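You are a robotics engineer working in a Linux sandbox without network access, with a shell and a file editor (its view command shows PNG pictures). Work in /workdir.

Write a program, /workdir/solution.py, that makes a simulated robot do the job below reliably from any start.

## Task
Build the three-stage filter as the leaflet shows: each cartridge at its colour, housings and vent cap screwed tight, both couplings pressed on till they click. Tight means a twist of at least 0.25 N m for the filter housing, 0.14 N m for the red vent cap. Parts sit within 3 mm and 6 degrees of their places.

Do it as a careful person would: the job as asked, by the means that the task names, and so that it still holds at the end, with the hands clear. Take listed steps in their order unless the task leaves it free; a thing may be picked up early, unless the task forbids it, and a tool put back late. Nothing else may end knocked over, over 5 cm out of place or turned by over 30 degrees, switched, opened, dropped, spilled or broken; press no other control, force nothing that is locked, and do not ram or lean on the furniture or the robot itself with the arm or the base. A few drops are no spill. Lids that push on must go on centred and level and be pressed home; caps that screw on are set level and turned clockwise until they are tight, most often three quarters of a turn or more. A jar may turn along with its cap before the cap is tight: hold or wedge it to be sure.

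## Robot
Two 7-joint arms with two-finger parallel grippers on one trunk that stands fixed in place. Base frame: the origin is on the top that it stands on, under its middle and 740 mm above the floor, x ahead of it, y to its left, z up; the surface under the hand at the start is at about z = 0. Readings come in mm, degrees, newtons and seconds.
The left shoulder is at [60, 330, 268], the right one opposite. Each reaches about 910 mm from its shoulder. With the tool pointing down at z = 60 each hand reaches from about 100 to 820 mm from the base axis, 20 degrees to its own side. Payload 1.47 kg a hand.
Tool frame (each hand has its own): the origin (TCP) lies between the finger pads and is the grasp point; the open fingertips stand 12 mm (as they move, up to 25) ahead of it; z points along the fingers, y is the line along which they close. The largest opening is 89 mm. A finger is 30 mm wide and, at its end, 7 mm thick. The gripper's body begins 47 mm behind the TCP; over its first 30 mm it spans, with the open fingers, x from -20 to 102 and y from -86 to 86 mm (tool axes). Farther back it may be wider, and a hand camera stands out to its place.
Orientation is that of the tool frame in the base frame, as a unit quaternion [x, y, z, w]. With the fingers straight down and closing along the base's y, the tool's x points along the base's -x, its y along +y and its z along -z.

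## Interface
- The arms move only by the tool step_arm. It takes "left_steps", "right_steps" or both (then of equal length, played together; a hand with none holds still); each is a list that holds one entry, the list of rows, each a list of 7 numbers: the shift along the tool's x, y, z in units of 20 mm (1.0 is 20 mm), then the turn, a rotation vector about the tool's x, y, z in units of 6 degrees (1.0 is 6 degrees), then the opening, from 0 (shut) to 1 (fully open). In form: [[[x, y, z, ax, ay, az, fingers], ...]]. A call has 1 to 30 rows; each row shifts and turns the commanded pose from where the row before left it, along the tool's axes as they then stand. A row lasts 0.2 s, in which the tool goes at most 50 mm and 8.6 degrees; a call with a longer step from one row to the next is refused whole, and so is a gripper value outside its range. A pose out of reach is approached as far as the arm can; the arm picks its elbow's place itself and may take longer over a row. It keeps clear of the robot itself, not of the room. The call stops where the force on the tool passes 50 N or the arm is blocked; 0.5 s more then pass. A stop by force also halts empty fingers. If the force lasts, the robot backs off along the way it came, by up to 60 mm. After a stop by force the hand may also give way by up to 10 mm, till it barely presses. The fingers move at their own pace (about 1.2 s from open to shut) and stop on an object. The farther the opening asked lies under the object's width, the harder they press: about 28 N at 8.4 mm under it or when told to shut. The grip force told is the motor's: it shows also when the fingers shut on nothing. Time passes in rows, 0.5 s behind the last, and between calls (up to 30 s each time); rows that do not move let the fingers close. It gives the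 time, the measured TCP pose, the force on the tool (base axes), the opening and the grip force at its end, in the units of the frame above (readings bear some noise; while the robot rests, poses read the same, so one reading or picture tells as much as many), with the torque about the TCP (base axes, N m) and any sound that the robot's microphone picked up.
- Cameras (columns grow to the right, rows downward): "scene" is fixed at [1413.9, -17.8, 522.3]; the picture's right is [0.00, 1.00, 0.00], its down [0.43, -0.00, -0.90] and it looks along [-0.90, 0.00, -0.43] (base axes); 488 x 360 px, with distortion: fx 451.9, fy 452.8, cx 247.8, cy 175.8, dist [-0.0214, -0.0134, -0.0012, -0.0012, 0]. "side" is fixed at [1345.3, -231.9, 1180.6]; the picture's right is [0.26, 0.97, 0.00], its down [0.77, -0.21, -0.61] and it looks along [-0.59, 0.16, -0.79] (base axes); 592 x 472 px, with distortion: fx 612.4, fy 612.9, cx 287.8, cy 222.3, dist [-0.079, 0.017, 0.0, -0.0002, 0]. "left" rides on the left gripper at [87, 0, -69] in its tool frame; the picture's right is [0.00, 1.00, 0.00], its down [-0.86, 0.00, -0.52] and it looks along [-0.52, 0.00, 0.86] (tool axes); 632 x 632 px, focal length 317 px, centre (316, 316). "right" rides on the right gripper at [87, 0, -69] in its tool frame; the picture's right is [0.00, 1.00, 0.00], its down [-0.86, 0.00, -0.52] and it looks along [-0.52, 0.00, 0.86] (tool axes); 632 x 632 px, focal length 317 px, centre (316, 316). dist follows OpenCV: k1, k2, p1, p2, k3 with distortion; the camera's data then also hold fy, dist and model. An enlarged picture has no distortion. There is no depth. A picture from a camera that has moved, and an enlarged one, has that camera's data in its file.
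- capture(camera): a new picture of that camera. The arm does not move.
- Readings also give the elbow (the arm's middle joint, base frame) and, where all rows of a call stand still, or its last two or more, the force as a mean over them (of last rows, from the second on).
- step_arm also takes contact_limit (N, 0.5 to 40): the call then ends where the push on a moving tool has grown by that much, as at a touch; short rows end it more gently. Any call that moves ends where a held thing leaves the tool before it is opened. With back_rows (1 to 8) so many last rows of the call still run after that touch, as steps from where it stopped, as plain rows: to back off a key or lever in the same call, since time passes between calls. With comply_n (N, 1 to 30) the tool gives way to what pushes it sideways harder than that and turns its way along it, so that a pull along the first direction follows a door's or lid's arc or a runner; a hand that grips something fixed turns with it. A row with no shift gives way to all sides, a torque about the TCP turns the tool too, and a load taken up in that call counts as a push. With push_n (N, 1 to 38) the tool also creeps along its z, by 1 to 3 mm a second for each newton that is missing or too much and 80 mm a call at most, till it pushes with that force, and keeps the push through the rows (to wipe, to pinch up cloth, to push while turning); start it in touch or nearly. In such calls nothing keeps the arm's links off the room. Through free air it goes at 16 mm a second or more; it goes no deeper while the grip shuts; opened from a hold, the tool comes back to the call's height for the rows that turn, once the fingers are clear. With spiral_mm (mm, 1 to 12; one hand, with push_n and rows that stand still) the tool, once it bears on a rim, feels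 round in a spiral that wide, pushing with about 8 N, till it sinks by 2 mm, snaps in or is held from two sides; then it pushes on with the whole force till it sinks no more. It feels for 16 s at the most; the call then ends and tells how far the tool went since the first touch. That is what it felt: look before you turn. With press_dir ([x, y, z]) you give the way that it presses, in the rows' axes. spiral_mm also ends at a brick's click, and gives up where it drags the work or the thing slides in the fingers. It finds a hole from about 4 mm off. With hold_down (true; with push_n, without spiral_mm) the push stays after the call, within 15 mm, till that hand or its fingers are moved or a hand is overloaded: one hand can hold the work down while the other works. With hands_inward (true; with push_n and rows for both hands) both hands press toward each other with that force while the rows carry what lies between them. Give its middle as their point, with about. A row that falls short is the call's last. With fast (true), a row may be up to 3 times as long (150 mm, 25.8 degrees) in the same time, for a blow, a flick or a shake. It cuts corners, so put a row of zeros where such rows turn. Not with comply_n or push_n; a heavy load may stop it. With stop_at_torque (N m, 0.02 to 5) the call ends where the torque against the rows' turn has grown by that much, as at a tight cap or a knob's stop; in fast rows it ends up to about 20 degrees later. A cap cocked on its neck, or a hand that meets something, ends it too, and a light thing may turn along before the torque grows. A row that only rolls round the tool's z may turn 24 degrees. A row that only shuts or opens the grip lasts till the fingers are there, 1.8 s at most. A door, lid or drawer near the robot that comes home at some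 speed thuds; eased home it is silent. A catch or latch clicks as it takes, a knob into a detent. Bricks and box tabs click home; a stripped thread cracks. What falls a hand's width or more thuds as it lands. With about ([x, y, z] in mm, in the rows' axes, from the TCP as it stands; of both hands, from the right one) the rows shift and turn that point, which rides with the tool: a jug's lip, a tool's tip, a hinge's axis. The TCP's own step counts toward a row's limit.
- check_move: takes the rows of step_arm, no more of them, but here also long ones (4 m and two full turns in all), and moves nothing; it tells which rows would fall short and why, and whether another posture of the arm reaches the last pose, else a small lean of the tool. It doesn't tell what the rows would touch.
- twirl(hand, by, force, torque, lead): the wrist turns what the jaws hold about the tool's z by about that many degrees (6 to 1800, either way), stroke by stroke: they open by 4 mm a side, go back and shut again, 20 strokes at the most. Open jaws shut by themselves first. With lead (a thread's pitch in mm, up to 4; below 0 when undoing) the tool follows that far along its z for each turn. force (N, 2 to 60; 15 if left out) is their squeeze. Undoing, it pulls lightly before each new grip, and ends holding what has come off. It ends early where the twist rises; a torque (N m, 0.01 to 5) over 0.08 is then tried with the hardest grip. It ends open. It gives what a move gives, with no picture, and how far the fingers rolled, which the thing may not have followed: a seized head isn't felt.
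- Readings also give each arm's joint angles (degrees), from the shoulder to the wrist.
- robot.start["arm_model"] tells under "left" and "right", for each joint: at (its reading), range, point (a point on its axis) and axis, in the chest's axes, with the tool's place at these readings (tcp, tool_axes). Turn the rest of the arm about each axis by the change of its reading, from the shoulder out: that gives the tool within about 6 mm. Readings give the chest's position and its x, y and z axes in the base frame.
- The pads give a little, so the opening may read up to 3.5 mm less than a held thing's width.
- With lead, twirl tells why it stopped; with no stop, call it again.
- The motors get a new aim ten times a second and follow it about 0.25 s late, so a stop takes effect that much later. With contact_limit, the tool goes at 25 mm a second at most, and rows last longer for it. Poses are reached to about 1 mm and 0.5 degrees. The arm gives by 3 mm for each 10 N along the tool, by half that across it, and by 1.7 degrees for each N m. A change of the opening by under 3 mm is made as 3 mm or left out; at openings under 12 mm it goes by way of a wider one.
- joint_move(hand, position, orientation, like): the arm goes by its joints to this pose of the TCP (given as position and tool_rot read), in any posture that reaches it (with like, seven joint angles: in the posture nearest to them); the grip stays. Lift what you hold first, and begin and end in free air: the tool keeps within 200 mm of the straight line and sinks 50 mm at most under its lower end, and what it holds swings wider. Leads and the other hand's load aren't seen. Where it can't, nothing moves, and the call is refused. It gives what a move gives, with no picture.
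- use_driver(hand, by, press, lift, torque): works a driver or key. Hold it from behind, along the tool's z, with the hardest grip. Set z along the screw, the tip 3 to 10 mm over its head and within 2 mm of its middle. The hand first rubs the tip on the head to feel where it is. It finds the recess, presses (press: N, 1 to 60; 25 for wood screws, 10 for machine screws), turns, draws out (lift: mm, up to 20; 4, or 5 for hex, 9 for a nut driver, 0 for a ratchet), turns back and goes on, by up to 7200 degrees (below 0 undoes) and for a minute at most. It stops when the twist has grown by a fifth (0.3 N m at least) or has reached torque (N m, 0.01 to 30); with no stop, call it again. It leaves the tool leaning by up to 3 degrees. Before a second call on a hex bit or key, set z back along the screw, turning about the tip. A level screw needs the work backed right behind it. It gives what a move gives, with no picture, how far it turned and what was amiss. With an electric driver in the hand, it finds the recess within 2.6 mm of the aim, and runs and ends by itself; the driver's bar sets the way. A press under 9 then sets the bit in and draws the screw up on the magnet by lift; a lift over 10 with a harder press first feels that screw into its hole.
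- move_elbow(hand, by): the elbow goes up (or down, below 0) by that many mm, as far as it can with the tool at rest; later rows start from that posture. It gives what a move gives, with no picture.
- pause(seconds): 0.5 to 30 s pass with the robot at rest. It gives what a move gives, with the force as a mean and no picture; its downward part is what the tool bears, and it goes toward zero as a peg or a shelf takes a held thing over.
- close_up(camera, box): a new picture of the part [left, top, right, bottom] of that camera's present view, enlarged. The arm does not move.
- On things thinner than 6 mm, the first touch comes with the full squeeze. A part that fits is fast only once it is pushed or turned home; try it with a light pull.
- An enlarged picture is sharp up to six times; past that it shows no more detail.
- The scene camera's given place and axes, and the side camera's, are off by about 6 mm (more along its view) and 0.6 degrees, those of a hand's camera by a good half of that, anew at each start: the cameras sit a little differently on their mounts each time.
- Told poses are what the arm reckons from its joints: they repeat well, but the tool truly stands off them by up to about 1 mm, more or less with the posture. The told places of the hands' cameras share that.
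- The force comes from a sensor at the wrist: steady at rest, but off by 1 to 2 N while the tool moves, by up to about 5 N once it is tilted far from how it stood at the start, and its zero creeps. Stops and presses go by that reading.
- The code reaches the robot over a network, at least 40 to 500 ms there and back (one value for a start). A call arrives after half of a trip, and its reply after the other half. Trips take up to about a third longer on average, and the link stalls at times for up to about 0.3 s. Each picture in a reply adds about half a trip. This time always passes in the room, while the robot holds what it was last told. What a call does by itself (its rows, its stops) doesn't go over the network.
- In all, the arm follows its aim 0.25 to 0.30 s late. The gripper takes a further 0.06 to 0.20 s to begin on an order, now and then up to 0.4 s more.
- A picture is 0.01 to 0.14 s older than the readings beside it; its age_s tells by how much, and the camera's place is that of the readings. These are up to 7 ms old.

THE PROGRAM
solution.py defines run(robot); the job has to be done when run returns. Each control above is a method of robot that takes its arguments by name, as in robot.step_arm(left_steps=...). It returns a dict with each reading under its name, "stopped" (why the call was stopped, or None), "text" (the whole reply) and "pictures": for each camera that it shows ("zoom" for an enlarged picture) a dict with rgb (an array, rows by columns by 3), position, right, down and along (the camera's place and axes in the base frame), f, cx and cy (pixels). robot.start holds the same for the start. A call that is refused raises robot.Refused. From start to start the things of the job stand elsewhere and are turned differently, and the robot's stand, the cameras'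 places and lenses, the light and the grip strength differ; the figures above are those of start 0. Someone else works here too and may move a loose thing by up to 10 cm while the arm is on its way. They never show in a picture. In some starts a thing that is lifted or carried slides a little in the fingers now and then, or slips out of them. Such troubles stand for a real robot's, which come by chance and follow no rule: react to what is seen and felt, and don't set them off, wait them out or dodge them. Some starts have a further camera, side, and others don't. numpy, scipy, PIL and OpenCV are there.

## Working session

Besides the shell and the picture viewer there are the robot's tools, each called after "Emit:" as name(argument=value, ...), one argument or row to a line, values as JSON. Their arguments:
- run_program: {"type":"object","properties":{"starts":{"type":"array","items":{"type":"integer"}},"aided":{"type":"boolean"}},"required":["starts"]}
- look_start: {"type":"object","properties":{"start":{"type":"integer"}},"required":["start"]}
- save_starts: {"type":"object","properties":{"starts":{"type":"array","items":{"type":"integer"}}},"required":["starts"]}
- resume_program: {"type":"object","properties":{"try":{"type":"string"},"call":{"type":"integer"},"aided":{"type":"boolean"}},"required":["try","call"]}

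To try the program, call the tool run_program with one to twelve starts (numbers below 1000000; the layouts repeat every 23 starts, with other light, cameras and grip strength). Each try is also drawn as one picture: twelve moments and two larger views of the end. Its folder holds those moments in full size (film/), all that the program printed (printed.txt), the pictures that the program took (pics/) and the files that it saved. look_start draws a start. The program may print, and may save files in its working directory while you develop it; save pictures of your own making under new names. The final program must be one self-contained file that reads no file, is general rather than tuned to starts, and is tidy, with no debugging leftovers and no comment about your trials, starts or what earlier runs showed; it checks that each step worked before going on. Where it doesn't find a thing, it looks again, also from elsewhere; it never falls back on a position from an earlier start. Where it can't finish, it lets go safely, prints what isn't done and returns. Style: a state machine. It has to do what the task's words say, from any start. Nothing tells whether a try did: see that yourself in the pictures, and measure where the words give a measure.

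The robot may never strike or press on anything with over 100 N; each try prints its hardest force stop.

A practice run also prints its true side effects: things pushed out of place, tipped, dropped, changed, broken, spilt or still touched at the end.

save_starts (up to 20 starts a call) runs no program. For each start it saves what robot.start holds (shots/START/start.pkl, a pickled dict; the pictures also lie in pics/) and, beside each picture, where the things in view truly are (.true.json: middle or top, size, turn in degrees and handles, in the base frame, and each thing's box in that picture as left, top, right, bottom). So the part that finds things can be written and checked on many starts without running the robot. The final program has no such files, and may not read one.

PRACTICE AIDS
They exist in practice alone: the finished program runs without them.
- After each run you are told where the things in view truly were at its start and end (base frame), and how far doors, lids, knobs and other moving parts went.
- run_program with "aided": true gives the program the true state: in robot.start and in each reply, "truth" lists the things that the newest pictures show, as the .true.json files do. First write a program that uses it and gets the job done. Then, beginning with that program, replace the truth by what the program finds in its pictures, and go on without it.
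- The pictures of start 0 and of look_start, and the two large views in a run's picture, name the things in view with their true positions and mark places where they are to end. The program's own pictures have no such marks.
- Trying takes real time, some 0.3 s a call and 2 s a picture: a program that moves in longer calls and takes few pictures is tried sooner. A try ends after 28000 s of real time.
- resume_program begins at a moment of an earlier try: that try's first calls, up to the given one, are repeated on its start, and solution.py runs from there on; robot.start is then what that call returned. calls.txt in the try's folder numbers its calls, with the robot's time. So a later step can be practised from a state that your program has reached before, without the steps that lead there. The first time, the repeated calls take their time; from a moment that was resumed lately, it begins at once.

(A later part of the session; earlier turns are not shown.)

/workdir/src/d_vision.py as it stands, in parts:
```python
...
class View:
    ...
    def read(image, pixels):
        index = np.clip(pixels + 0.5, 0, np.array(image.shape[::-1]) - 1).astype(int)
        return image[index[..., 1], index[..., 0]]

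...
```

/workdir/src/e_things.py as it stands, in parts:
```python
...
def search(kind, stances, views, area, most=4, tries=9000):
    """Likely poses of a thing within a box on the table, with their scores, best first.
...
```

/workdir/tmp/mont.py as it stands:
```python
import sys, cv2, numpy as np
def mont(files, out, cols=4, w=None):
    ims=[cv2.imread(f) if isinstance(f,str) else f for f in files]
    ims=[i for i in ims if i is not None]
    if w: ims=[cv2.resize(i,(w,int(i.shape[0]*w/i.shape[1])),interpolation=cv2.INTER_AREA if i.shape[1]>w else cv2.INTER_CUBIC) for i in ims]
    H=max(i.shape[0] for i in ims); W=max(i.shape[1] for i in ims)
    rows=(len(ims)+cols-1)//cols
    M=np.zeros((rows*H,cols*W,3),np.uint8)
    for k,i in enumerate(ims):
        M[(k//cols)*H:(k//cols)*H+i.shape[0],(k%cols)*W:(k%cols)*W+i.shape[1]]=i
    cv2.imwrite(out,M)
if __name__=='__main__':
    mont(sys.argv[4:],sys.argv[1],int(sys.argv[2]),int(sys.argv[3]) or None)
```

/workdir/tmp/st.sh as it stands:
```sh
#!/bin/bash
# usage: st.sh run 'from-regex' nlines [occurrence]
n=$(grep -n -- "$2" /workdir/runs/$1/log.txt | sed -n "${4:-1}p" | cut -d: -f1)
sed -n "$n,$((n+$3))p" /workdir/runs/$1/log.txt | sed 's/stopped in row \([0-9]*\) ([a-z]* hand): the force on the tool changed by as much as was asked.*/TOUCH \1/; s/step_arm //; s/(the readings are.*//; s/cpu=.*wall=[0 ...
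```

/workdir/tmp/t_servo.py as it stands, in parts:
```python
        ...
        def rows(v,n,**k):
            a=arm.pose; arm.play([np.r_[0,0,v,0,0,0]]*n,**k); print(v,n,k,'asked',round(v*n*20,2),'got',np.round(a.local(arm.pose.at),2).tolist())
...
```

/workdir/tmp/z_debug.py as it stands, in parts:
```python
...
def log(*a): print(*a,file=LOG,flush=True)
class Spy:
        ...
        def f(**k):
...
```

Emit:
run_program(
  starts=[31,38,42,37,34],
  aided=true,
)

```text
start 31: the program ran to its end; ended at 1125 s after 575 calls; force stops 0; side effects: none; picture: runs/051_start31/film.png
truly, at the start (base frame, mm): red seal ring middle [84.0, -197.0, 21.0], turned -41.0 degrees; white sediment cartridge middle [44.0, 132.0, 42.0], turned -12.0 degrees; red seal ring middle [148.0, -254.0, 21.0], turned -41.0 degrees; black carbon cartridge middle [84.0, -45.0, 42.0], turned 65.0 degrees; red seal ring middle [212.0, -310.0, 21.0], turned -41.0 degrees; orange ceramic cartridge middle [-39.0, -78.0, 42.0], turned -85.0 degrees; filter housing middle [604.0, -293.0, 29.0], turned 72.0 degrees; filter housing middle [548.0, -419.0, 29.0], turned -62.0 degrees; filter housing middle [431.0, -496.0, 29.0], turned -119.0 degrees; blue hose coupling middle [114.0, 46.0, 13.0], turned -129.0 degrees; green hose coupling middle [130.0, 162.0, 13.0], turned -20.0 degrees; red vent cap middle [354.0, -323.0, 10.0], turned -78.0 degrees; filter leaflet middle [449.0, -4.0, 133.0], turned -55.0 degrees
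truly, at the end (base frame, mm): red seal ring middle [375.0, -247.0, 37.0], turned -114.0 degrees; white sediment cartridge middle [248.0, -120.0, 93.0], turned -27.0 degrees; red seal ring middle [311.0, -184.0, 37.0], turned 4.0 degrees; black carbon cartridge middle [22.0, 138.0, 42.0], turned -60.0 degrees; red seal ring middle [248.0, -120.0, 37.0], turned -157.0 degrees; orange ceramic cartridge middle [-39.0, -78.0, 42.0], turned -85.0 degrees; filter housing middle [604.0, -293.0, 29.0], turned 72.0 degrees; filter housing middle [548.0, -419.0, 29.0], turned -62.0 degrees; filter housing middle [431.0, -496.0, 29.0], turned -119.0 degrees; blue hose coupling middle [114.0, 46.0, 13.0], turned -129.0 degrees; green hose coupling middle [130.0, 162.0, 13.0], turned -20.0 degrees; red vent cap middle [436.0, -281.0, 56.0], turned 153.0 degrees
fetch_ring: the ring doesn't lean on its peg
fetch_ring: the ring doesn't lean on its peg
fetch_ring: the ring doesn't lean on its peg
fetch_ring: the ring doesn't lean on its peg
set_on_seat: the black cartridge doesn't go onto its seat
set_aside: the left hand was stopped: stopped in row 12 (left hand): the force on the tool changed by as much as was asked; the commanded pose now lies on the row's line, as far along as the tool got
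set_aside: the left hand was stopped: stopped in row 12 (left hand): the force on the tool changed by as much as was asked; the commanded pose now lies on the row's line, as far along as the tool got
set_aside: the left hand was stopped: stopped in row 12 (left hand): the force on the tool changed by as much as was asked; the commanded pose now lies on the row's line, as far along as the tool got
set_aside: the left hand was stopped: stopped in row 12 (left hand): the force on the tool changed by as much as was asked; the commanded pose now lies on the row's line, as far along as the tool got
set_aside: the left hand was stopped: stopped in row 12 (left hand): the force on the tool changed by as much as was asked; the commanded pose now lies on the row's line, as far along as the tool got
not done: the black cartridge at (0.0, 0.0) on the manifold
not done: the orange cartridge at (90.0, 0.0) on the manifold
not done: the housing at (-90.0, 0.0) on the manifold
not done: the housing at (0.0, 0.0) on the manifold
not done: the housing at (90.0, 0.0) on the manifold
not done: the blue coupling at (-200.0, -12.0) on the manifold
not done: the green coupling at (200.0, -12.0) on the manifold

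start 38: the program ran to its end; ended at 1751 s after 807 calls; force stops 1, the hardest at 50 N; side effects: none; picture: runs/051_start38/film.png
truly, at the start (base frame, mm): red seal ring middle [234.0, 364.0, 21.0], turned -129.0 degrees; white sediment cartridge middle [509.0, 470.0, 42.0], turned 140.0 degrees; red seal ring middle [180.0, 298.0, 21.0], turned -129.0 degrees; black carbon cartridge middle [318.0, 468.0, 42.0], turned -7.0 degrees; red seal ring middle [127.0, 232.0, 21.0], turned -129.0 degrees; orange ceramic cartridge middle [408.0, 376.0, 42.0], turned -155.0 degrees; filter housing middle [153.0, -94.0, 57.0], turned -132.0 degrees; filter housing middle [-92.0, 146.0, 29.0], turned -119.0 degrees; filter housing middle [65.0, 95.0, 29.0], turned -30.0 degrees; blue hose coupling middle [442.0, 433.0, 13.0], turned 55.0 degrees; green hose coupling middle [574.0, 433.0, 24.0], turned -101.0 degrees; red vent cap middle [130.0, 130.0, 10.0], turned -23.0 degrees; filter leaflet middle [430.0, 28.0, 133.0], turned -144.0 degrees; seal board middle [180.0, 298.0, 11.0], turned -129.0 degrees
truly, at the end (base frame, mm): red seal ring middle [213.0, 85.0, 37.0], turned -171.0 degrees; white sediment cartridge middle [339.0, 213.0, 93.0], turned 137.0 degrees; red seal ring middle [276.0, 148.0, 37.0], turned -141.0 degrees; black carbon cartridge middle [276.0, 149.0, 93.0], turned -15.0 degrees; red seal ring middle [340.0, 212.0, 37.0], turned 87.0 degrees; orange ceramic cartridge middle [212.0, 85.0, 93.0], turned -166.0 degrees; filter housing middle [339.0, 212.0, 96.0], turned -173.0 degrees; filter housing middle [-92.0, 146.0, 29.0], turned -119.0 degrees; filter housing middle [65.0, 95.0, 29.0], turned -30.0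 degrees; blue hose coupling middle [442.0, 433.0, 13.0], turned 55.0 degrees; green hose coupling middle [574.0, 433.0, 24.0], turned -101.0 degrees; red vent cap middle [179.0, 23.0, 56.0], turned -142.0 degrees
tip_ring: the right hand was stopped: stopped in row 4 (right hand): the force on the tool passed its limit at 50 N (the readings are from after the stop); the commanded pose is now the measured one
fetch_ring: the ring doesn't lean on its peg
set_on_seat: the white cartridge doesn't go onto its seat
set_on_seat: the black cartridge doesn't go onto its seat
set_on_seat: the orange cartridge doesn't go onto its seat
fetch: joint_move was refused: it found no way there; nothing moved
fetch: the left arm finds no free path
fetch: the left arm finds no free path
fetch: the left arm finds no free path
fetch: the left arm finds no free path
not done: the housing at (0.0, 0.0) on the manifold
not done: the housing at (90.0, 0.0) on the manifold
not done: the blue coupling at (-200.0, -12.0) on the manifold
not done: the green coupling at (200.0, -12.0) on the manifold

start 42: the program ran to its end; ended at 981 s after 481 calls; force stops 0; side effects: none; picture: runs/051_start42/film.png
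truly, at the start (base frame, mm): red seal ring middle [245.0, -189.0, 21.0], turned -44.0 degrees; white sediment cartridge middle [106.0, 162.0, 42.0], turned 151.0 degrees; red seal ring middle [306.0, -248.0, 21.0], turned -44.0 degrees; black carbon cartridge middle [101.0, -187.0, 42.0], turned -87.0 degrees; red seal ring middle [368.0, -306.0, 21.0], turned -44.0 degrees; orange ceramic cartridge middle [141.0, -17.0, 42.0], turned 119.0 degrees; filter housing middle [672.0, -436.0, 29.0], turned 89.0 degrees; filter housing middle [550.0, -524.0, 29.0], turned -110.0 degrees; filter housing middle [406.0, -494.0, 29.0], turned -107.0 degrees; blue hose coupling middle [158.0, 104.0, 13.0], turned 102.0 degrees; green hose coupling middle [243.0, 56.0, 13.0], turned 143.0 degrees; red vent cap middle [359.0, -422.0, 10.0], turned 120.0 degrees; filter leaflet middle [565.0, 31.0, 133.0], turned -46.0 degrees; seal board middle [306.0, -248.0, 11.0], turned -44.0 degrees
truly, at the end (base frame, mm): red seal ring middle [244.0, -188.0, 21.0], turned -44.0 degrees; white sediment cartridge middle [106.0, 162.0, 42.0], turned 151.0 degrees; red seal ring middle [287.0, -224.0, 25.0], turned -54.0 degrees; black carbon cartridge middle [101.0, -187.0, 42.0], turned -87.0 degrees; red seal ring middle [283.0, -85.0, 37.0], turned 3.0 degrees; orange ceramic cartridge middle [141.0, -17.0, 42.0], turned 119.0 degrees; filter housing middle [672.0, -436.0, 29.0], turned 89.0 degrees; filter housing middle [550.0, -524.0, 29.0], turned -110.0 degrees; filter housing middle [406.0, -494.0, 29.0], turned -107.0 degrees; blue hose coupling middle [158.0, 104.0, 13.0], turned 102.0 degrees; green hose coupling middle [243.0, 56.0, 13.0], turned 143.0 degrees; red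 vent cap middle [472.0, -245.0, 56.0], turned 94.0 degrees
fetch_ring: the ring doesn't lean on its peg
fetch_ring: the ring doesn't lean on its peg
fetch_ring: the ring doesn't lean on its peg
fetch_ring: the left hand was stopped: stopped in row 12 (left hand): the held thing left the tool; the commanded pose is now the measured one
fetch_ring: the seal ring is gone
look_further: not found: seal ring
look_further: not found: seal ring
not done: the seal ring at (0.0, 0.0) on the manifold
not done: the seal ring at (90.0, 0.0) on the manifold
not done: the white cartridge at (-90.0, 0.0) on the manifold
not done: the black cartridge at (0.0, 0.0) on the manifold
not done: the orange cartridge at (90.0, 0.0) on the manifold
not done: the housing at (-90.0, 0.0) on the manifold
not done: the housing at (0.0, 0.0) on the manifold
not done: the housing at (90.0, 0.0) on the manifold
not done: the blue coupling at (-200.0, -12.0) on the manifold
not done: the green coupling at (200.0, -12.0) on the manifold

start 37: the program ran to its end; ended at 2401 s after 984 calls; force stops 0; side effects: none; picture: runs/051_start37/film.png
truly, at the start (base frame, mm): red seal ring middle [141.0, -198.0, 21.0], turned -40.0 degrees; white sediment cartridge middle [319.0, 109.0, 42.0], turned 29.0 degrees; red seal ring middle [206.0, -253.0, 21.0], turned -40.0 degrees; black carbon cartridge middle [81.0, -89.0, 42.0], turned 101.0 degrees; red seal ring middle [271.0, -307.0, 21.0], turned -40.0 degrees; orange ceramic cartridge middle [97.0, -6.0, 42.0], turned -88.0 degrees; filter housing middle [699.0, -375.0, 29.0], turned -177.0 degrees; filter housing middle [616.0, -497.0, 29.0], turned -133.0 degrees; filter housing middle [464.0, -439.0, 29.0],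 turned 40.0 degrees; blue hose coupling middle [231.0, 67.0, 13.0], turned 167.0 degrees; green hose coupling middle [90.0, 134.0, 13.0], turned 98.0 degrees; red vent cap middle [234.0, -448.0, 10.0], turned 47.0 degrees; filter leaflet middle [589.0, -54.0, 133.0], turned -40.0 degrees; seal board middle [206.0, -253.0, 11.0], turned -40.0 degrees
truly, at the end (base frame, mm): red seal ring middle [411.0, -212.0, 37.0], turned 68.0 degrees; white sediment cartridge middle [283.0, -85.0, 93.0], turned 43.0 degrees; red seal ring middle [347.0, -149.0, 37.0], turned -12.0 degrees; black carbon cartridge middle [346.0, -149.0, 93.0], turned -98.0 degrees; red seal ring middle [283.0, -84.0, 37.0], turned -84.0 degrees; orange ceramic cartridge middle [410.0, -212.0, 93.0], turned 0.0 degrees; filter housing middle [346.0, -148.0, 96.0], turned 41.0 degrees; filter housing middle [283.0, -85.0, 96.0], turned -3.0 degrees; filter housing middle [410.0, -212.0, 96.0], turned -91.0 degrees; blue hose coupling middle [196.0, -16.0, 63.0], turned 89.0 degrees; green hose coupling middle [479.0, -298.0, 63.0], turned -102.0 degrees; red vent cap middle [472.0, -245.0, 56.0], turned 171.0 degrees
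fetch_ring: the ring doesn't lean on its peg
fetch_ring: the ring doesn't lean on its peg
tip_ring: the left hand was stopped: stopped in row 1 (left hand): the held thing left the tool; the commanded pose is now the measured one
fetch_ring: the ring doesn't lean on its peg
fetch_ring: the ring doesn't lean on its peg
fetch_ring: the ring doesn't lean on its peg
set_on_seat: the white cartridge doesn't go onto its seat
set_on_seat: the white cartridge doesn't go onto its seat

start 34: the program ran to its end; ended at 896 s after 408 calls; force stops 0; side effects: none; picture: runs/051_start34/film.png
truly, at the start (base frame, mm): red seal ring middle [366.0, -100.0, 21.0], turned -15.0 degrees; white sediment cartridge middle [77.0, -168.0, 42.0], turned 14.0 degrees; red seal ring middle [448.0, -123.0, 21.0], turned -15.0 degrees; black carbon cartridge middle [226.0, -52.0, 42.0], turned 143.0 degrees; red seal ring middle [530.0, -146.0, 21.0], turned -15.0 degrees; orange ceramic cartridge middle [187.0, 126.0, 42.0], turned 125.0 degrees; filter housing middle [880.0, -25.0, 29.0], turned 114.0 degrees; filter housing middle [798.0, -168.0, 29.0], turned 122.0 degrees; filter housing middle [756.0, -29.0, 29.0], turned -16.0 degrees; blue hose coupling middle [180.0, 36.0, 13.0], turned -136.0 degrees; green hose coupling middle [148.0, -19.0, 24.0], turned 8.0 degrees; red vent cap middle [624.0, -145.0, 10.0], turned 34.0 degrees; filter leaflet middle [416.0, 319.0, 133.0], turned 5.0 degrees; seal board middle [448.0, -123.0, 11.0], turned -15.0 degrees
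truly, at the end (base frame, mm): red seal ring middle [372.0, -100.0, 21.0], turned -14.0 degrees; white sediment cartridge middle [77.0, -168.0, 42.0], turned 14.0 degrees; red seal ring middle [450.0, 40.0, 37.0], turned 32.0 degrees; black carbon cartridge middle [226.0, -52.0, 42.0], turned 143.0 degrees; red seal ring middle [360.0, 40.0, 37.0], turned -1.0 degrees; orange ceramic cartridge middle [187.0, 126.0, 42.0], turned 125.0 degrees; filter housing middle [880.0, -25.0, 29.0], turned 114.0 degrees; filter housing middle [798.0, -168.0, 29.0], turned 122.0 degrees; filter housing middle [756.0, -29.0, 29.0], turned -16.0 degrees; blue hose coupling middle [180.0, 36.0, 13.0], turned -136.0 degrees; green hose coupling middle [148.0, -19.0, 24.0], turned 8.0 degrees; red vent cap middle [607.0, 60.0, 56.0], turned 43.0 degrees
fetch_ring: the fingers didn't get the seal ring
fetch_ring: the ring doesn't lean on its peg
fetch_ring: the ring doesn't lean on its peg
fetch_ring: the ring doesn't lean on its peg
fetch_ring: the fingers didn't get the seal ring
fetch_ring: the ring doesn't lean on its peg
fetch_ring: the ring doesn't lean on its peg
fetch_ring: the ring doesn't lean on its peg
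fetch_ring: the ring doesn't lean on its peg
not done: the seal ring at (90.0, 0.0) on the manifold
not done: the white cartridge at (-90.0, 0.0) on the manifold
not done: the black cartridge at (0.0, 0.0) on the manifold
not done: the orange cartridge at (90.0, 0.0) on the manifold
not done: the housing at (-90.0, 0.0) on the manifold
not done: the housing at (0.0, 0.0) on the manifold
not done: the housing at (90.0, 0.0) on the manifold
not done: the blue coupling at (-200.0, -12.0) on the manifold
not done: the green coupling at (200.0, -12.0) on the manifold
```

```bash
cd /workdir && python3 tmp/dg.py 051 | cut -c1-200; tmp/st.sh 051_start34 '^tip_ring' 26 1 | grep -v joint_move | cut -c1-190
```

```text
051_start31 t=1126 cpu=64 wall=1129 veR0 whR0 blL0 {'survey': 1, 'press_ring': 1, 'screw_tight': 1, 'put_back': 5, 'refused': 7}  END
     #103 set_on_seat F16
     #104 set_on_seat F13
     #106 set_on_seat F17
     #107 set_on_seat F12
     3 touches vent cap
     005_pull_board seal bo err [  0.7   0.4 -11. ]
     @164 fetch_ring: the ring doesn't lean on its peg
     @425 joints off 14
     @425 joints off 28
     @498 set_on_seat: the black cartridge doesn't go onto its seat
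     3 touches black cartridge
     042_set_aside black c sc 0.06 err [-0.5  5.7  8.9] tilt 0.0 vs 9
     @516 set_aside: the left hand was stopped: stopped in row 12 (left hand): the force
     043_set_aside black c sc 0.09 err [-0.3  4.2  8.5] tilt 0.0 vs 6
     044_set_aside black c err [-1.4  2.4  8.4]
     045_set_aside black c err [-0.6  2.9  7.5]
     046_set_aside black c err [-1.1  2.2  7.2]
051_start34 t=896 cpu=44 wall=822 veR0 {'survey': 1, 'screw_tight': 1}  END
     @31 joints off 14
     #94 set_on_seat F14
     2 touches vent cap
     011_fetch_ring seal ri err [ 4.8 -1.7  0.1]
     @184 fetch_ring: the fingers didn't get the seal ring
     @196 joints off 19
     @196 fetch_ring: the ring doesn't lean on its peg
     @226 joints off 21
     @249 joints off 25
     023_fetch_ring seal ri err [-5.   2.2  1.2]
051_start37 t=2401 cpu=100 wall=2301 veR15 whL0 whR0 whR0 blL0 orL0 hoR45 hoR45 hoR45 blR70 grR70 {'survey': 1, 'screw_tight': 4, 'press_coupling': 2, 'put_back': 2, 'refused': 3}  END
     @140 fetch_ring: the ring doesn't lean on its peg
     @270 tip_ring: the left hand was stopped: stopped in row 1 (left hand): the held t
     #468 set_on_seat F9
     #471 set_on_seat F11
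     @456 set_on_seat: the white cartridge doesn't go onto its seat
     3 touches white cartridge
     #529 set_on_seat F15
     #532 set_on_seat F10
     044_set_aside white c err [-0.8 -2.8 -1.4]
     @703 joints off 20
     @703 joints off 13
     2 touches housing
     @836 joints off 18
     @836 joints off 50
     071_set_on_seat blue co sc 0.12
     @929 joints off 15
051_start38 t=1751 cpu=105 wall=1725 veR0 whL0 whL0 blL0 blL0 orL0 orL0 hoL0 hoR45 hoL45 hoL45 hoL45 hoL45 {'survey': 1, 'screw_tight': 2, 'put_back': 3, 'refused': 7} [0.109, 0.117, 0.116, 0.116] END
     005_pull_board seal bo err [ -0.3  -1.1 -11. ]
     @132 tip_ring: the right hand was stopped: stopped in row 4 (right hand): the forc
     @264 fetch_ring: the ring doesn't lean on its peg
     @285 joints off 34
     031_set_on_seat white c sc 0.13
     #370 set_on_seat F9
     #373 set_on_seat F18
     #374 set_on_seat F13
     #376 set_on_seat F14
     @361 set_on_seat: the white cartridge doesn't go onto its seat
     3 touches white cartridge
     032_set_aside white c err [ 2.  -2.6 -0.7]
     036_set_on_seat white c sc 0.09
     #467 set_on_seat F11
     #474 set_on_seat F12
     @455 set_on_seat: the black cartridge doesn't go onto its seat
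     3 touches black cartridge
     040_set_aside black c err [ 2.  -3.6 -1.1]
     @548 set_on_seat: the orange cartridge doesn't go onto its seat
     3 touches orange cartridge
     2 touches orange cartridge
     @734 fetch: joint_move was refused: it found no way there; nothing moved
     @742 fetch: the left arm finds no free path
051_start42 t=981 cpu=88 wall=930 veR0 {'survey': 3, 'press_ring': 2, 'screw_tight': 1}  END
     @135 fetch_ring: the ring doesn't lean on its peg
     @287 fetch_ring: the left hand was stopped: stopped in row 12 (left hand): the held 
     022_fetch_ring seal ri sc -0.00 err [ 26.5 -30.7  87.4]
     @301 fetch_ring: the seal ring is gone
     missing ['seal ring']
     @334 look_further: not found: seal ring
tip_ring call 117 t=333  seal ring
    #122 right [ 529.7 -146.   132.2] F [-0.5  0.2  0.2] o 66.4  
  005_tip_ring seal ring ok=True sc=0.87 at [ 529.6 -145.3   21.3] tilt 0.0 moved [0.  1.2 0. ] 0.0 err [-0.4  0.7  0.3] ttilt 0
    #126 right [ 528.7 -146.4  132.3] F [-0.5  0.2  0.2] o 66.4  
    #127 right [ 528.8 -146.6   49.7] F [-0.5  0.3  0.3] o 66.4  
    #128 right [ 528.5 -146.7   37. ] F [-0.4  0.6  0.2] o 66.4  
    #129 right [ 528.6 -146.7   37.5] F [-0.4  0.5  0.6] o 58.4  
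    #130 right [ 533.2 -147.5   43.3] F [-0.3  0.8  0.7] o 57.6  
    #131 right [ 539.4 -149.4   43. ] F [-0.3  0.4  0.2] o 58.4  
    #132 right [ 542.8 -150.1   39.6] F [-0.2  0.6  0.7] o 58.4 TOUCH 6
    #133 right [ 542.8 -150.1   39.5] F [-0.2  0.5  0.2] o 63.6  
    #134 right [ 542.6 -150.4  134.7] F [-0.2  0.4  0.1] o 63.6  
fetch_ring call 134 t=368  seal ring
    #136 right [ 519.  -142.3  142.6] F [-0.4  0.2  0. ] o 23.6  
  006_fetch_ring seal ring ok=True sc=0.87 at [ 541.6 -146.3   21.2] tilt 18.2 moved [ 1.4  1.9 -0.1] 3.6 err [-0.4  0.7  2.2] ttilt 18
    #140 right [ 519.7 -142.   142.3] F [-0.3  0.4  0.1] o 23.6  
    #141 right [ 519.4 -141.4   64.9] F [-0.5  0.3  0.3] o 23.6  
    #142 right [ 519.7 -141.1   50.3] F [-0.4  0.3  0.3] o 23.6  
    #143 right [ 520.  -141.1   47.2] F [-0.6  0.2  0.8] o 23.6 TOUCH 16
    #144 right [ 520.  -141.1   47.1] F [-0.2  0.1  0.4] o 12.0  
    #145 right [ 519.2 -141.2  142.2] F [-0.3  0.1  0.1] o 12.0  
set_ring call 145 t=391  seal ring
```

```bash
cd /workdir && grep -h -A14 '^set_on_seat.*cartridge' runs/051_start37/log.txt | grep -v joint_move | cut -c1-330 | head -40
```

```text
set_on_seat call 456 t=970 cpu=58 wall=930 white cartridge
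  038_set_on_seat white cartridge sc=0.41>0.41 at [284.4 -83.8 157. ] tilt 0.1 moved [0. 0. 0.] 0.0 err [1.4 0.2 0. ] ttilt 0
    #461 step_arm left [282.3 -85.1 185.6] F [ 0.3  0.  -0.6] o 34.4  
    #462 step_arm left [282.  -85.2 169.3] F [ 0.4 -0.1 -0.3] o 34.4  
    #463 step_arm left [282.1 -85.4 133.2] F [ 0.  -0.5 -0.6] o 34.4  
    #464 step_arm left [282.4 -86.  131.4] F [ 0.4 -0.1  0. ] o 34.4 stopped in row 4 (left hand): the force on the tool changed by as much as was asked; the commanded pose now lies on the row's line, as far along as the tool got 
    #465 step_arm left [281.2 -86.3 131.4] F [ 6.9 -1.3  5.3] o 34.4  
    #466 step_arm left [281.2 -85.9 131.4] F [ 7.4 -4.8 -0.7] o 34.4  
    #467 step_arm left [281.1 -85.8 131.3] F [ 1.  -0.4  0.3] o 34.4 stopped in row 3 (left hand): the force on the tool changed by as much as was asked; the commanded pose now lies on the row's line, as far along as the tool got 
    #468 step_arm left [281.5 -84.3 131.6] F [0.3 0.  9. ] o 34.4  
    #469 step_arm left [281.3 -83.9 131.6] F [ 1.7 -1.9  4.4] o 34.4  
    #470 step_arm left [281.7 -83.5 131.3] F [ 1.4 -2.2 -0.7] o 34.4 stopped in row 3 (left hand): the force on the tool changed by as much as was asked; the commanded pose now lies on the row's line, as far along as the tool got 
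    #471 step_arm left [281.5 -87.2 131.3] F [ 2.1  1.7 10.3] o 34.4  
    #472 step_arm left [281.1 -86.7 131.3] F [ 3.  -0.1  4.5] o 34.4  
--
set_on_seat call 515 t=1141 cpu=63 wall=1098 white cartridge
  043_set_on_seat white cartridge sc=0.37>0.37 at [282.  -85.1 156.5] tilt 0.0 moved [0. 0. 0.] 0.0 err [ 0.  -0.1 -0.5] ttilt 1
    #522 step_arm right [283.8 -84.3 185.3] F [-0.5  0.7  0.4] o 33.5  
    #523 step_arm right [283.2 -84.  169.7] F [0.  0.6 0.5] o 33.5  
    #524 step_arm right [283.2 -84.1 133.4] F [-0.2  0.7  0.4] o 33.5  
    #525 step_arm right [283.7 -84.  131.2] F [-0.2  0.5  0.8] o 33.5 stopped in row 4 (right hand): the force on the tool changed by as much as was asked; the commanded pose now lies on the row's line, as far along as the tool got 
    #526 step_arm right [283.  -83.4 131.4] F [-2.   1.8  7.7] o 33.5  
    #527 step_arm right [282.8 -84.4 131.3] F [-0.8  3.3  2.8] o 33.5  
    #528 step_arm right [282.4 -84.9 131.3] F [-0.2  2.8  0.9] o 33.5 stopped in row 3 (right hand): the force on the tool changed by as much as was asked; the commanded pose now lies on the row's line, as far along as the tool got 
    #529 step_arm right [280.1 -82.9 131.3] F [ 9.1 -7.6  8.4] o 33.2  
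    #530 step_arm right [279.7 -82.2 131.4] F [ 9.6 -5.4  1.8] o 33.2  
    #531 step_arm right [279.9 -82.4 131.4] F [0.1 0.5 1.2] o 33.2 stopped in row 3 (right hand): the force on the tool changed by as much as was asked; the commanded pose now lies on the row's line, as far along as the tool got 
--
set_on_seat call 570 t=1292 cpu=66 wall=1254 white cartridge
  048_set_on_seat white cartridge sc=0.42>0.42 at [282.2 -85.2 156.8] tilt 0.3 moved [0. 0. 0.] 0.0 err [ 0.2 -0.2 -0.2] ttilt 0
    #576 step_arm right [283.6 -84.5 185.5] F [-0.2  0.7  0.3] o 33.5  
    #577 step_arm right [283.1 -84.4 170.1] F [0.1 1.  0. ] o 33.5  
    #578 step_arm right [283.3 -84.3 134.4] F [-0.3  1.   0. ] o 33.5  
    #579 step_arm right [283.4 -83.9 131.7] F [-0.1  1.   0.9] o 33.5 stopped in row 4 (right hand): the force on the tool changed by as much as was asked; the commanded pose now lies on the row's line, as far along as the tool got 
    #580 step_arm right [281.  -84.9 132.1] F [0.3 0.8 0.7] o 33.5 stopped in row 2 (right hand): it sank and bears again, or is held from two sides; the commanded pose is now the measured one 
    #581 step_arm right [280.9 -84.7 132. ] F [-0.1  0.8  0.4] o 43.1  
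    #582 step_arm right [281.  -85.3 196.4] F [0.  0.9 0.4] o 43.1  
check call 582 t=1319 cpu=67 wall=1284 white cartridge
    #585 step_arm right [ 369.1 -170.9  135.9] F [ 0.1 -0.3  0.4] o 88.7  
--
```

```bash
cd /workdir && cat > tmp/rg.py <<'EOF'
import sys,re,glob,numpy as np
V=lambda x:np.array(x.strip('[]').split(),float)
for d in sorted(sum((glob.glob(f'/workdir/runs/{a}_*') for a in sys.argv[1:]),[])):
    try: L=open(d+'/log.txt').read().splitlines()
    except FileNotFoundError: continue
    idx=[i for i,l in enumerate(L) if l.startswith('tip_ring')]
    for i in idx:
        j=i+1
        while j<len(L) and L[j].startswith(' '): j+=1
        B=L[i+1:j]; m=[l for l in B if '_tip_ring' in l]
        if not m: continue
        k=B.index(m[0]); rows=[re.search(r'step_arm (\w+) (\[.*?\]) F (\[.*?\]) o ([\d.]+) ?(.*)',l) for l in B[k:] if 'step_arm' in l]
        at=V(re.search(r'at (\[.*?\])',m[0]).group(1)); e=re.search(r'err (\[.*?\])',m[0])
        if not e or len(rows)<7: print(d[14:],m[0][2:5],'short',L[j][:80]); continue
        true=at-V(e.group(1)); P=[V(r.group(2)) for r in rows]; F=[V(r.group(3)) for r in rows]; O=[float(r.group(4)) for r in rows]
        tw=P[-2]-P[3]; tw[2]=0; tw/=np.linalg.norm(tw); sd=np.cross([0,0,1],tw)
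        n=[l for l in L[j:j+12] if '_fetch_ring' in l]; tt=re.search(r'ttilt (\d+)',n[0]).group(1) if n and 'ttilt' in n[0] else '?'
        o=P[3]-true
        print(d[14:],m[0][2:5],rows[0].group(1)[0],'bear %4.0f'%np.degrees(np.arctan2(tw[1],tw[0])),'off %4.1f %4.1f z %.1f'%(o@tw,o@sd,P[3][2]),'o',O[3:-2],'z',[float(p[2]) for p in P[4:-2]],'Fz',[float(round(f[2]-F[2][2],1)) for f in F[3:-2]],'->',tt)
EOF
python3 tmp/rg.py 051; echo; python3 tmp/rg.py 044 | cut -c1-170
```

```text
051_start31 006 l bear  -42 off -0.3  0.2 z 36.4 o [58.4, 55.6, 57.6, 51.6, 51.6, 51.6] z [41.8, 41.7, 41.7, 41.4, 38.9] Fz [0.5, 0.1, 0.1, 0.2, 0.4, 1.0] -> 0
051_start31 008 l bear  -41 off  0.4 -0.6 z 35.6 o [58.4, 54.8, 57.6, 57.6, 58.4] z [39.6, 42.6, 42.0, 39.2] Fz [0.2, 0.1, 0.4, 0.2, 0.7] -> 18
051_start31 013 l bear    5 off  0.3 -0.6 z 36.3 o [58.4, 54.8, 42.0, 52.0, 52.0] z [42.7, 42.6, 42.3, 37.6] Fz [0.3, -0.3, -0.1, 0.0, 0.9] -> 3
051_start31 015 l bear   79 off  0.4  0.2 z 36.8 o [57.6, 49.2, 52.0, 52.0, 52.0] z [42.7, 42.6, 42.2, 37.8] Fz [0.1, 0.0, -0.1, 0.1, 0.4] -> 0
051_start31 017 l bear    4 off -0.4  0.3 z 36.8 o [58.4, 56.8, 49.6, 52.4, 52.4] z [41.6, 41.9, 42.0, 38.7] Fz [0.3, -0.1, 0.1, 0.1, 1.1] -> 0
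051_start31 019 l bear    2 off  0.3 -0.3 z 37.2 o [58.4, 56.8, 56.0, 58.4] z [42.3, 42.4, 40.0] Fz [0.2, -0.2, 0.0, -0.2] -> 17
051_start31 024 l bear  -40 off -0.1 -0.2 z 37.1 o [58.4, 58.4, 56.8, 58.4] z [41.7, 41.4, 38.4] Fz [1.6, 0.1, 0.1, 0.8] -> 17
051_start34 005 r bear  -13 off -1.2 -1.0 z 37.5 o [58.4, 57.6, 58.4, 58.4] z [43.3, 43.0, 39.6] Fz [0.4, 0.5, 0.0, 0.5] -> 18
051_start34 010 r bear  -13 off -1.3 -0.7 z 37.6 o [58.4, 50.8, 50.8, 50.8, 50.8] z [43.2, 43.0, 42.6, 38.2] Fz [0.3, -0.1, 0.0, -0.2, -0.2] -> 2
051_start34 013 r bear  -13 off -1.4 -1.8 z 36.6 o [58.4, 50.8, 50.8, 50.8, 50.8] z [42.8, 42.8, 42.8, 38.1] Fz [0.1, -0.2, -0.2, -0.1, -0.2] -> 0
051_start34 015 r bear  -90 off  0.7 -1.1 z 37.4 o [57.6, 52.8, 52.4, 52.4, 52.4] z [42.7, 42.5, 42.5, 38.4] Fz [2.6, -0.1, 0.1, 0.0, -0.1] -> 0
051_start34 017 r bear  -90 off  0.9 -1.3 z 37.0 o [57.2, 55.5, 53.2, 55.2, 57.2] z [42.0, 43.6, 42.4, 40.4] Fz [0.3, 0.0, 0.5, 0.1, 0.5] -> 19
051_start34 022 r bear  167 off  0.8  0.7 z 36.6 o [58.4, 52.8, 42.4, 51.6, 51.6] z [42.2, 42.4, 42.0, 38.4] Fz [0.2, 0.1, 0.2, 0.2, 0.1] -> 3
051_start34 025 r bear  167 off  0.9  0.7 z 37.0 o [58.4, 50.4, 51.6, 51.6, 51.6] z [42.4, 42.5, 42.3, 38.3] Fz [0.4, 0.1, -0.1, -0.2, -0.1] -> 0
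051_start34 027 r bear  165 off  1.2  1.4 z 37.1 o [58.4, 56.0, 51.1, 51.1, 51.1] z [41.8, 42.8, 42.5, 38.4] Fz [0.1, -0.3, -0.3, -0.2, 0.1] -> 0
051_start34 029 r bear  164 off  0.5  1.3 z 36.9 o [58.4, 54.5, 51.6, 53.2, 53.2] z [42.5, 42.6, 42.5, 38.0] Fz [0.4, 0.1, 0.1, -0.1, 0.2] -> 2
051_start37 005 l bear   22 off  0.2 -1.1 z 36.7 o [57.7, 55.5, 50.5, 50.5, 50.8] z [42.3, 42.3, 42.3, 38.8] Fz [0.1, 0.3, -0.2, -0.2, 1.4] -> 0
051_start37 007 l bear -159 off -0.1 -0.6 z 36.5 o [57.7, 56.1, 54.9, 49.9] z [41.9, 41.7, 41.4] Fz [0.2, 0.3, 0.4, 0.3] -> 2
051_start37 009 l bear   20 off -0.5  0.5 z 36.5 o [57.7, 56.1, 55.5, 57.7] z [42.2, 41.9, 40.1] Fz [0.3, -0.4, -0.3, 0.5] -> 19
051_start37 014 l bear  -38 off  0.7 -1.5 z 37.1 o [65.7, 58.3, 56.1, 58.3, 57.4, 58.3] z [37.3, 43.0, 42.6, 41.8, 40.2] Fz [0.1, 0.3, 0.0, -0.1, -0.5, 0.1] -> 18
051_start37 019 short SETBACK the left hand was stopped: stopped in row 1 (left hand): the held thing 
051_start37 020 l bear  138 off -0.1  0.3 z 37.3 o [58.3, 58.3, 53.6, 52.1, 52.1] z [42.4, 41.9, 42.8, 38.5] Fz [2.2, 0.0, -0.5, -0.6, 0.8] -> 0
051_start37 022 l bear  140 off  0.1  0.1 z 36.8 o [57.4, 56.4, 52.7, 52.4] z [41.6, 42.6, 41.3] Fz [0.3, 0.1, 0.3, 0.2] -> 0
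051_start37 024 l bear  139 off  0.4  1.1 z 37.2 o [57.7, 53.6, 52.4, 52.4, 52.4] z [42.6, 42.4, 42.2, 37.8] Fz [0.5, -0.1, -0.1, 0.2, -0.1] -> 0
051_start37 026 l bear  137 off -0.0  0.9 z 36.9 o [57.7, 54.9, 53.9, 53.9, 57.7] z [42.3, 42.0, 41.5, 41.1] Fz [0.1, 0.4, 0.0, -0.1, 0.9] -> 18
051_start38 006 short SETBACK the right hand was stopped: stopped in row 4 (right hand): the force on 
051_start38 007 r bear -131 off -0.4  1.4 z 36.7 o [58.4, 56.3, 55.7, 58.4] z [42.6, 43.1, 40.4] Fz [0.1, 0.0, -0.2, 0.8] -> 18
051_start38 012 r bear -128 off -0.5  1.0 z 36.7 o [58.4, 57.3, 51.2, 51.2, 51.2] z [42.5, 43.2, 42.8, 42.4] Fz [0.3, 0.3, 2.1, 2.3, 1.5] -> 11
051_start38 017 r bear -128 off -0.4  1.1 z 37.3 o [58.4, 56.8, 52.0, 52.0, 52.0] z [42.6, 42.7, 42.9, 38.0] Fz [0.2, -0.4, -0.4, -0.2, -0.1] -> 0
051_start38 019 r bear -128 off -0.1  1.4 z 37.3 o [58.4, 56.0, 57.9, 58.4] z [42.9, 43.0, 40.3] Fz [0.3, 0.3, -0.3, 1.0] -> 18
051_start42 005 r bear  -46 off -2.2  0.1 z 37.0 o [58.4, 56.3, 52.1, 52.1, 52.1] z [42.9, 42.2, 42.2, 38.0] Fz [0.4, 0.0, -0.5, -0.4, -0.1] -> 0
051_start42 007 r bear  -43 off -1.2  0.1 z 36.8 o [58.4, 55.6, 52.1, 52.1, 52.1] z [42.7, 42.9, 42.9, 38.0] Fz [0.5, -0.3, -0.1, -0.2, 1.0] -> 0
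051_start42 009 r bear  -44 off -2.4  0.2 z 37.4 o [58.4, 56.7, 56.7, 58.4] z [42.4, 42.0, 39.7] Fz [0.3, -0.6, -0.4, 0.0] -> 17
051_start42 018 l bear  -43 off  0.4  0.4 z 36.2 o [58.4, 54.9, 52.1, 52.1, 52.1] z [41.7, 42.2, 42.4, 38.2] Fz [0.5, 0.0, 0.0, 0.1, 0.9] -> 0
051_start42 020 l bear  -41 off  1.3  0.6 z 36.4 o [58.4, 56.3, 57.0, 58.4] z [41.7, 41.3, 40.1] Fz [0.5, -0.4, -0.1, 0.6] -> 18

044_start31 005 l bear  -44 off  0.5 -0.6 z 36.9 o [66.0, 58.4, 58.4, 58.4] z [37.1, 41.4, 38.3] Fz [0.0, 0.1, -0.2, 0.0] -> ?
044_start31 006 l bear  -32 off -0.6 -2.1 z 40.6 o [52.0, 51.6, 52.4] z [43.1, 41.6] Fz [3.2, 1.3, 4.2] -> ?
044_start31 007 l bear  134 off -0.2  2.3 z 40.4 o [52.0, 52.4, 52.0] z [44.5, 37.6] Fz [2.4, 2.8, -0.9] -> 17
044_start34 007 r bear  -10 off -1.6 -0.8 z 38.0 o [58.4, 55.2, 58.4] z [44.0, 43.2] Fz [2.5, 3.4, 10.4] -> 0
044_start34 009 r bear  -13 off -1.4 -2.3 z 37.4 o [58.4, 58.4, 58.4] z [42.0, 37.8] Fz [0.2, -0.4, -0.7] -> 18
044_start34 016 r bear  -13 off -1.8 -1.0 z 36.6 o [58.4, 55.2, 58.4] z [41.9, 37.2] Fz [0.3, 2.3, 1.5] -> 17
044_start34 021 r bear  164 off  0.8  1.7 z 36.7 o [58.4, 54.8, 58.4] z [41.4, 37.8] Fz [0.3, 0.1, 1.5] -> 18
044_start37 005 r bear  -42 off  1.1  0.7 z 36.7 o [58.3, 56.4, 58.3] z [41.4, 37.8] Fz [0.4, 0.0, 0.6] -> 18
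044_start37 010 l bear  -41 off -0.7 -0.4 z 36.7 o [58.3, 58.3, 58.3] z [40.9, 37.5] Fz [0.2, 0.0, 2.3] -> 18
044_start37 015 l bear  -39 off -0.0  0.2 z 37.2 o [66.3, 58.3, 58.0, 58.3] z [37.4, 41.6, 37.9] Fz [0.0, 2.4, 0.0, 0.4] -> 18
044_start38 005 short SETBACK the right hand was stopped: out of reach
044_start42 009 r bear  -42 off -1.9  0.6 z 37.3 o [58.4, 56.7, 58.4] z [42.3, 40.2] Fz [0.6, 1.5, 8.6] -> 0
044_start42 011 r bear  -41 off -2.0  1.2 z 36.8 o [58.4, 57.7, 58.4] z [42.5, 40.4] Fz [0.4, 1.0, 7.9] -> 0
044_start42 013 r bear  -42 off -1.8  0.4 z 37.0 o [58.4, 51.4, 51.4, 51.4] z [41.8, 41.9, 37.2] Fz [0.5, -0.2, -0.2, 0.8] -> 0
044_start42 015 r bear  -45 off -1.7  0.6 z 37.2 o [58.4, 57.0, 58.4] z [42.1, 37.8] Fz [0.6, 0.2, -0.4] -> 18
044_start42 020 l bear  -41 off  1.4  1.1 z 36.6 o [58.4, 57.0, 58.4] z [41.2, 36.9] Fz [0.5, 0.0, -0.2] -> 18
044_start42 023 r bear -101 off -0.9 -3.3 z 36.8 o [57.0, 54.2, 57.7] z [41.7, 38.3] Fz [0.0, -0.4, 2.6] -> 19
044_start42 030 l bear  138 off -1.1 -1.1 z 36.5 o [58.4, 57.0, 58.4] z [41.9, 37.3] Fz [0.8, 0.9, 0.0] -> 18
```

```bash
cd /workdir && ls runs/051_start37/d_0{05,09,10,14,15,20,21}* && python3 tmp/mont.py tmp/m.png 3 480 runs/051_start37/d_0{05,10,14,15,20,21}*.jpg
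```

```text
runs/051_start37/d_005_tip_ring.jpg
runs/051_start37/d_009_tip_ring.jpg
runs/051_start37/d_010_fetch_ring.jpg
runs/051_start37/d_014_tip_ring.jpg
runs/051_start37/d_015_fetch_ring.jpg
runs/051_start37/d_020_tip_ring.jpg
runs/051_start37/d_021_fetch_ring.jpg
```

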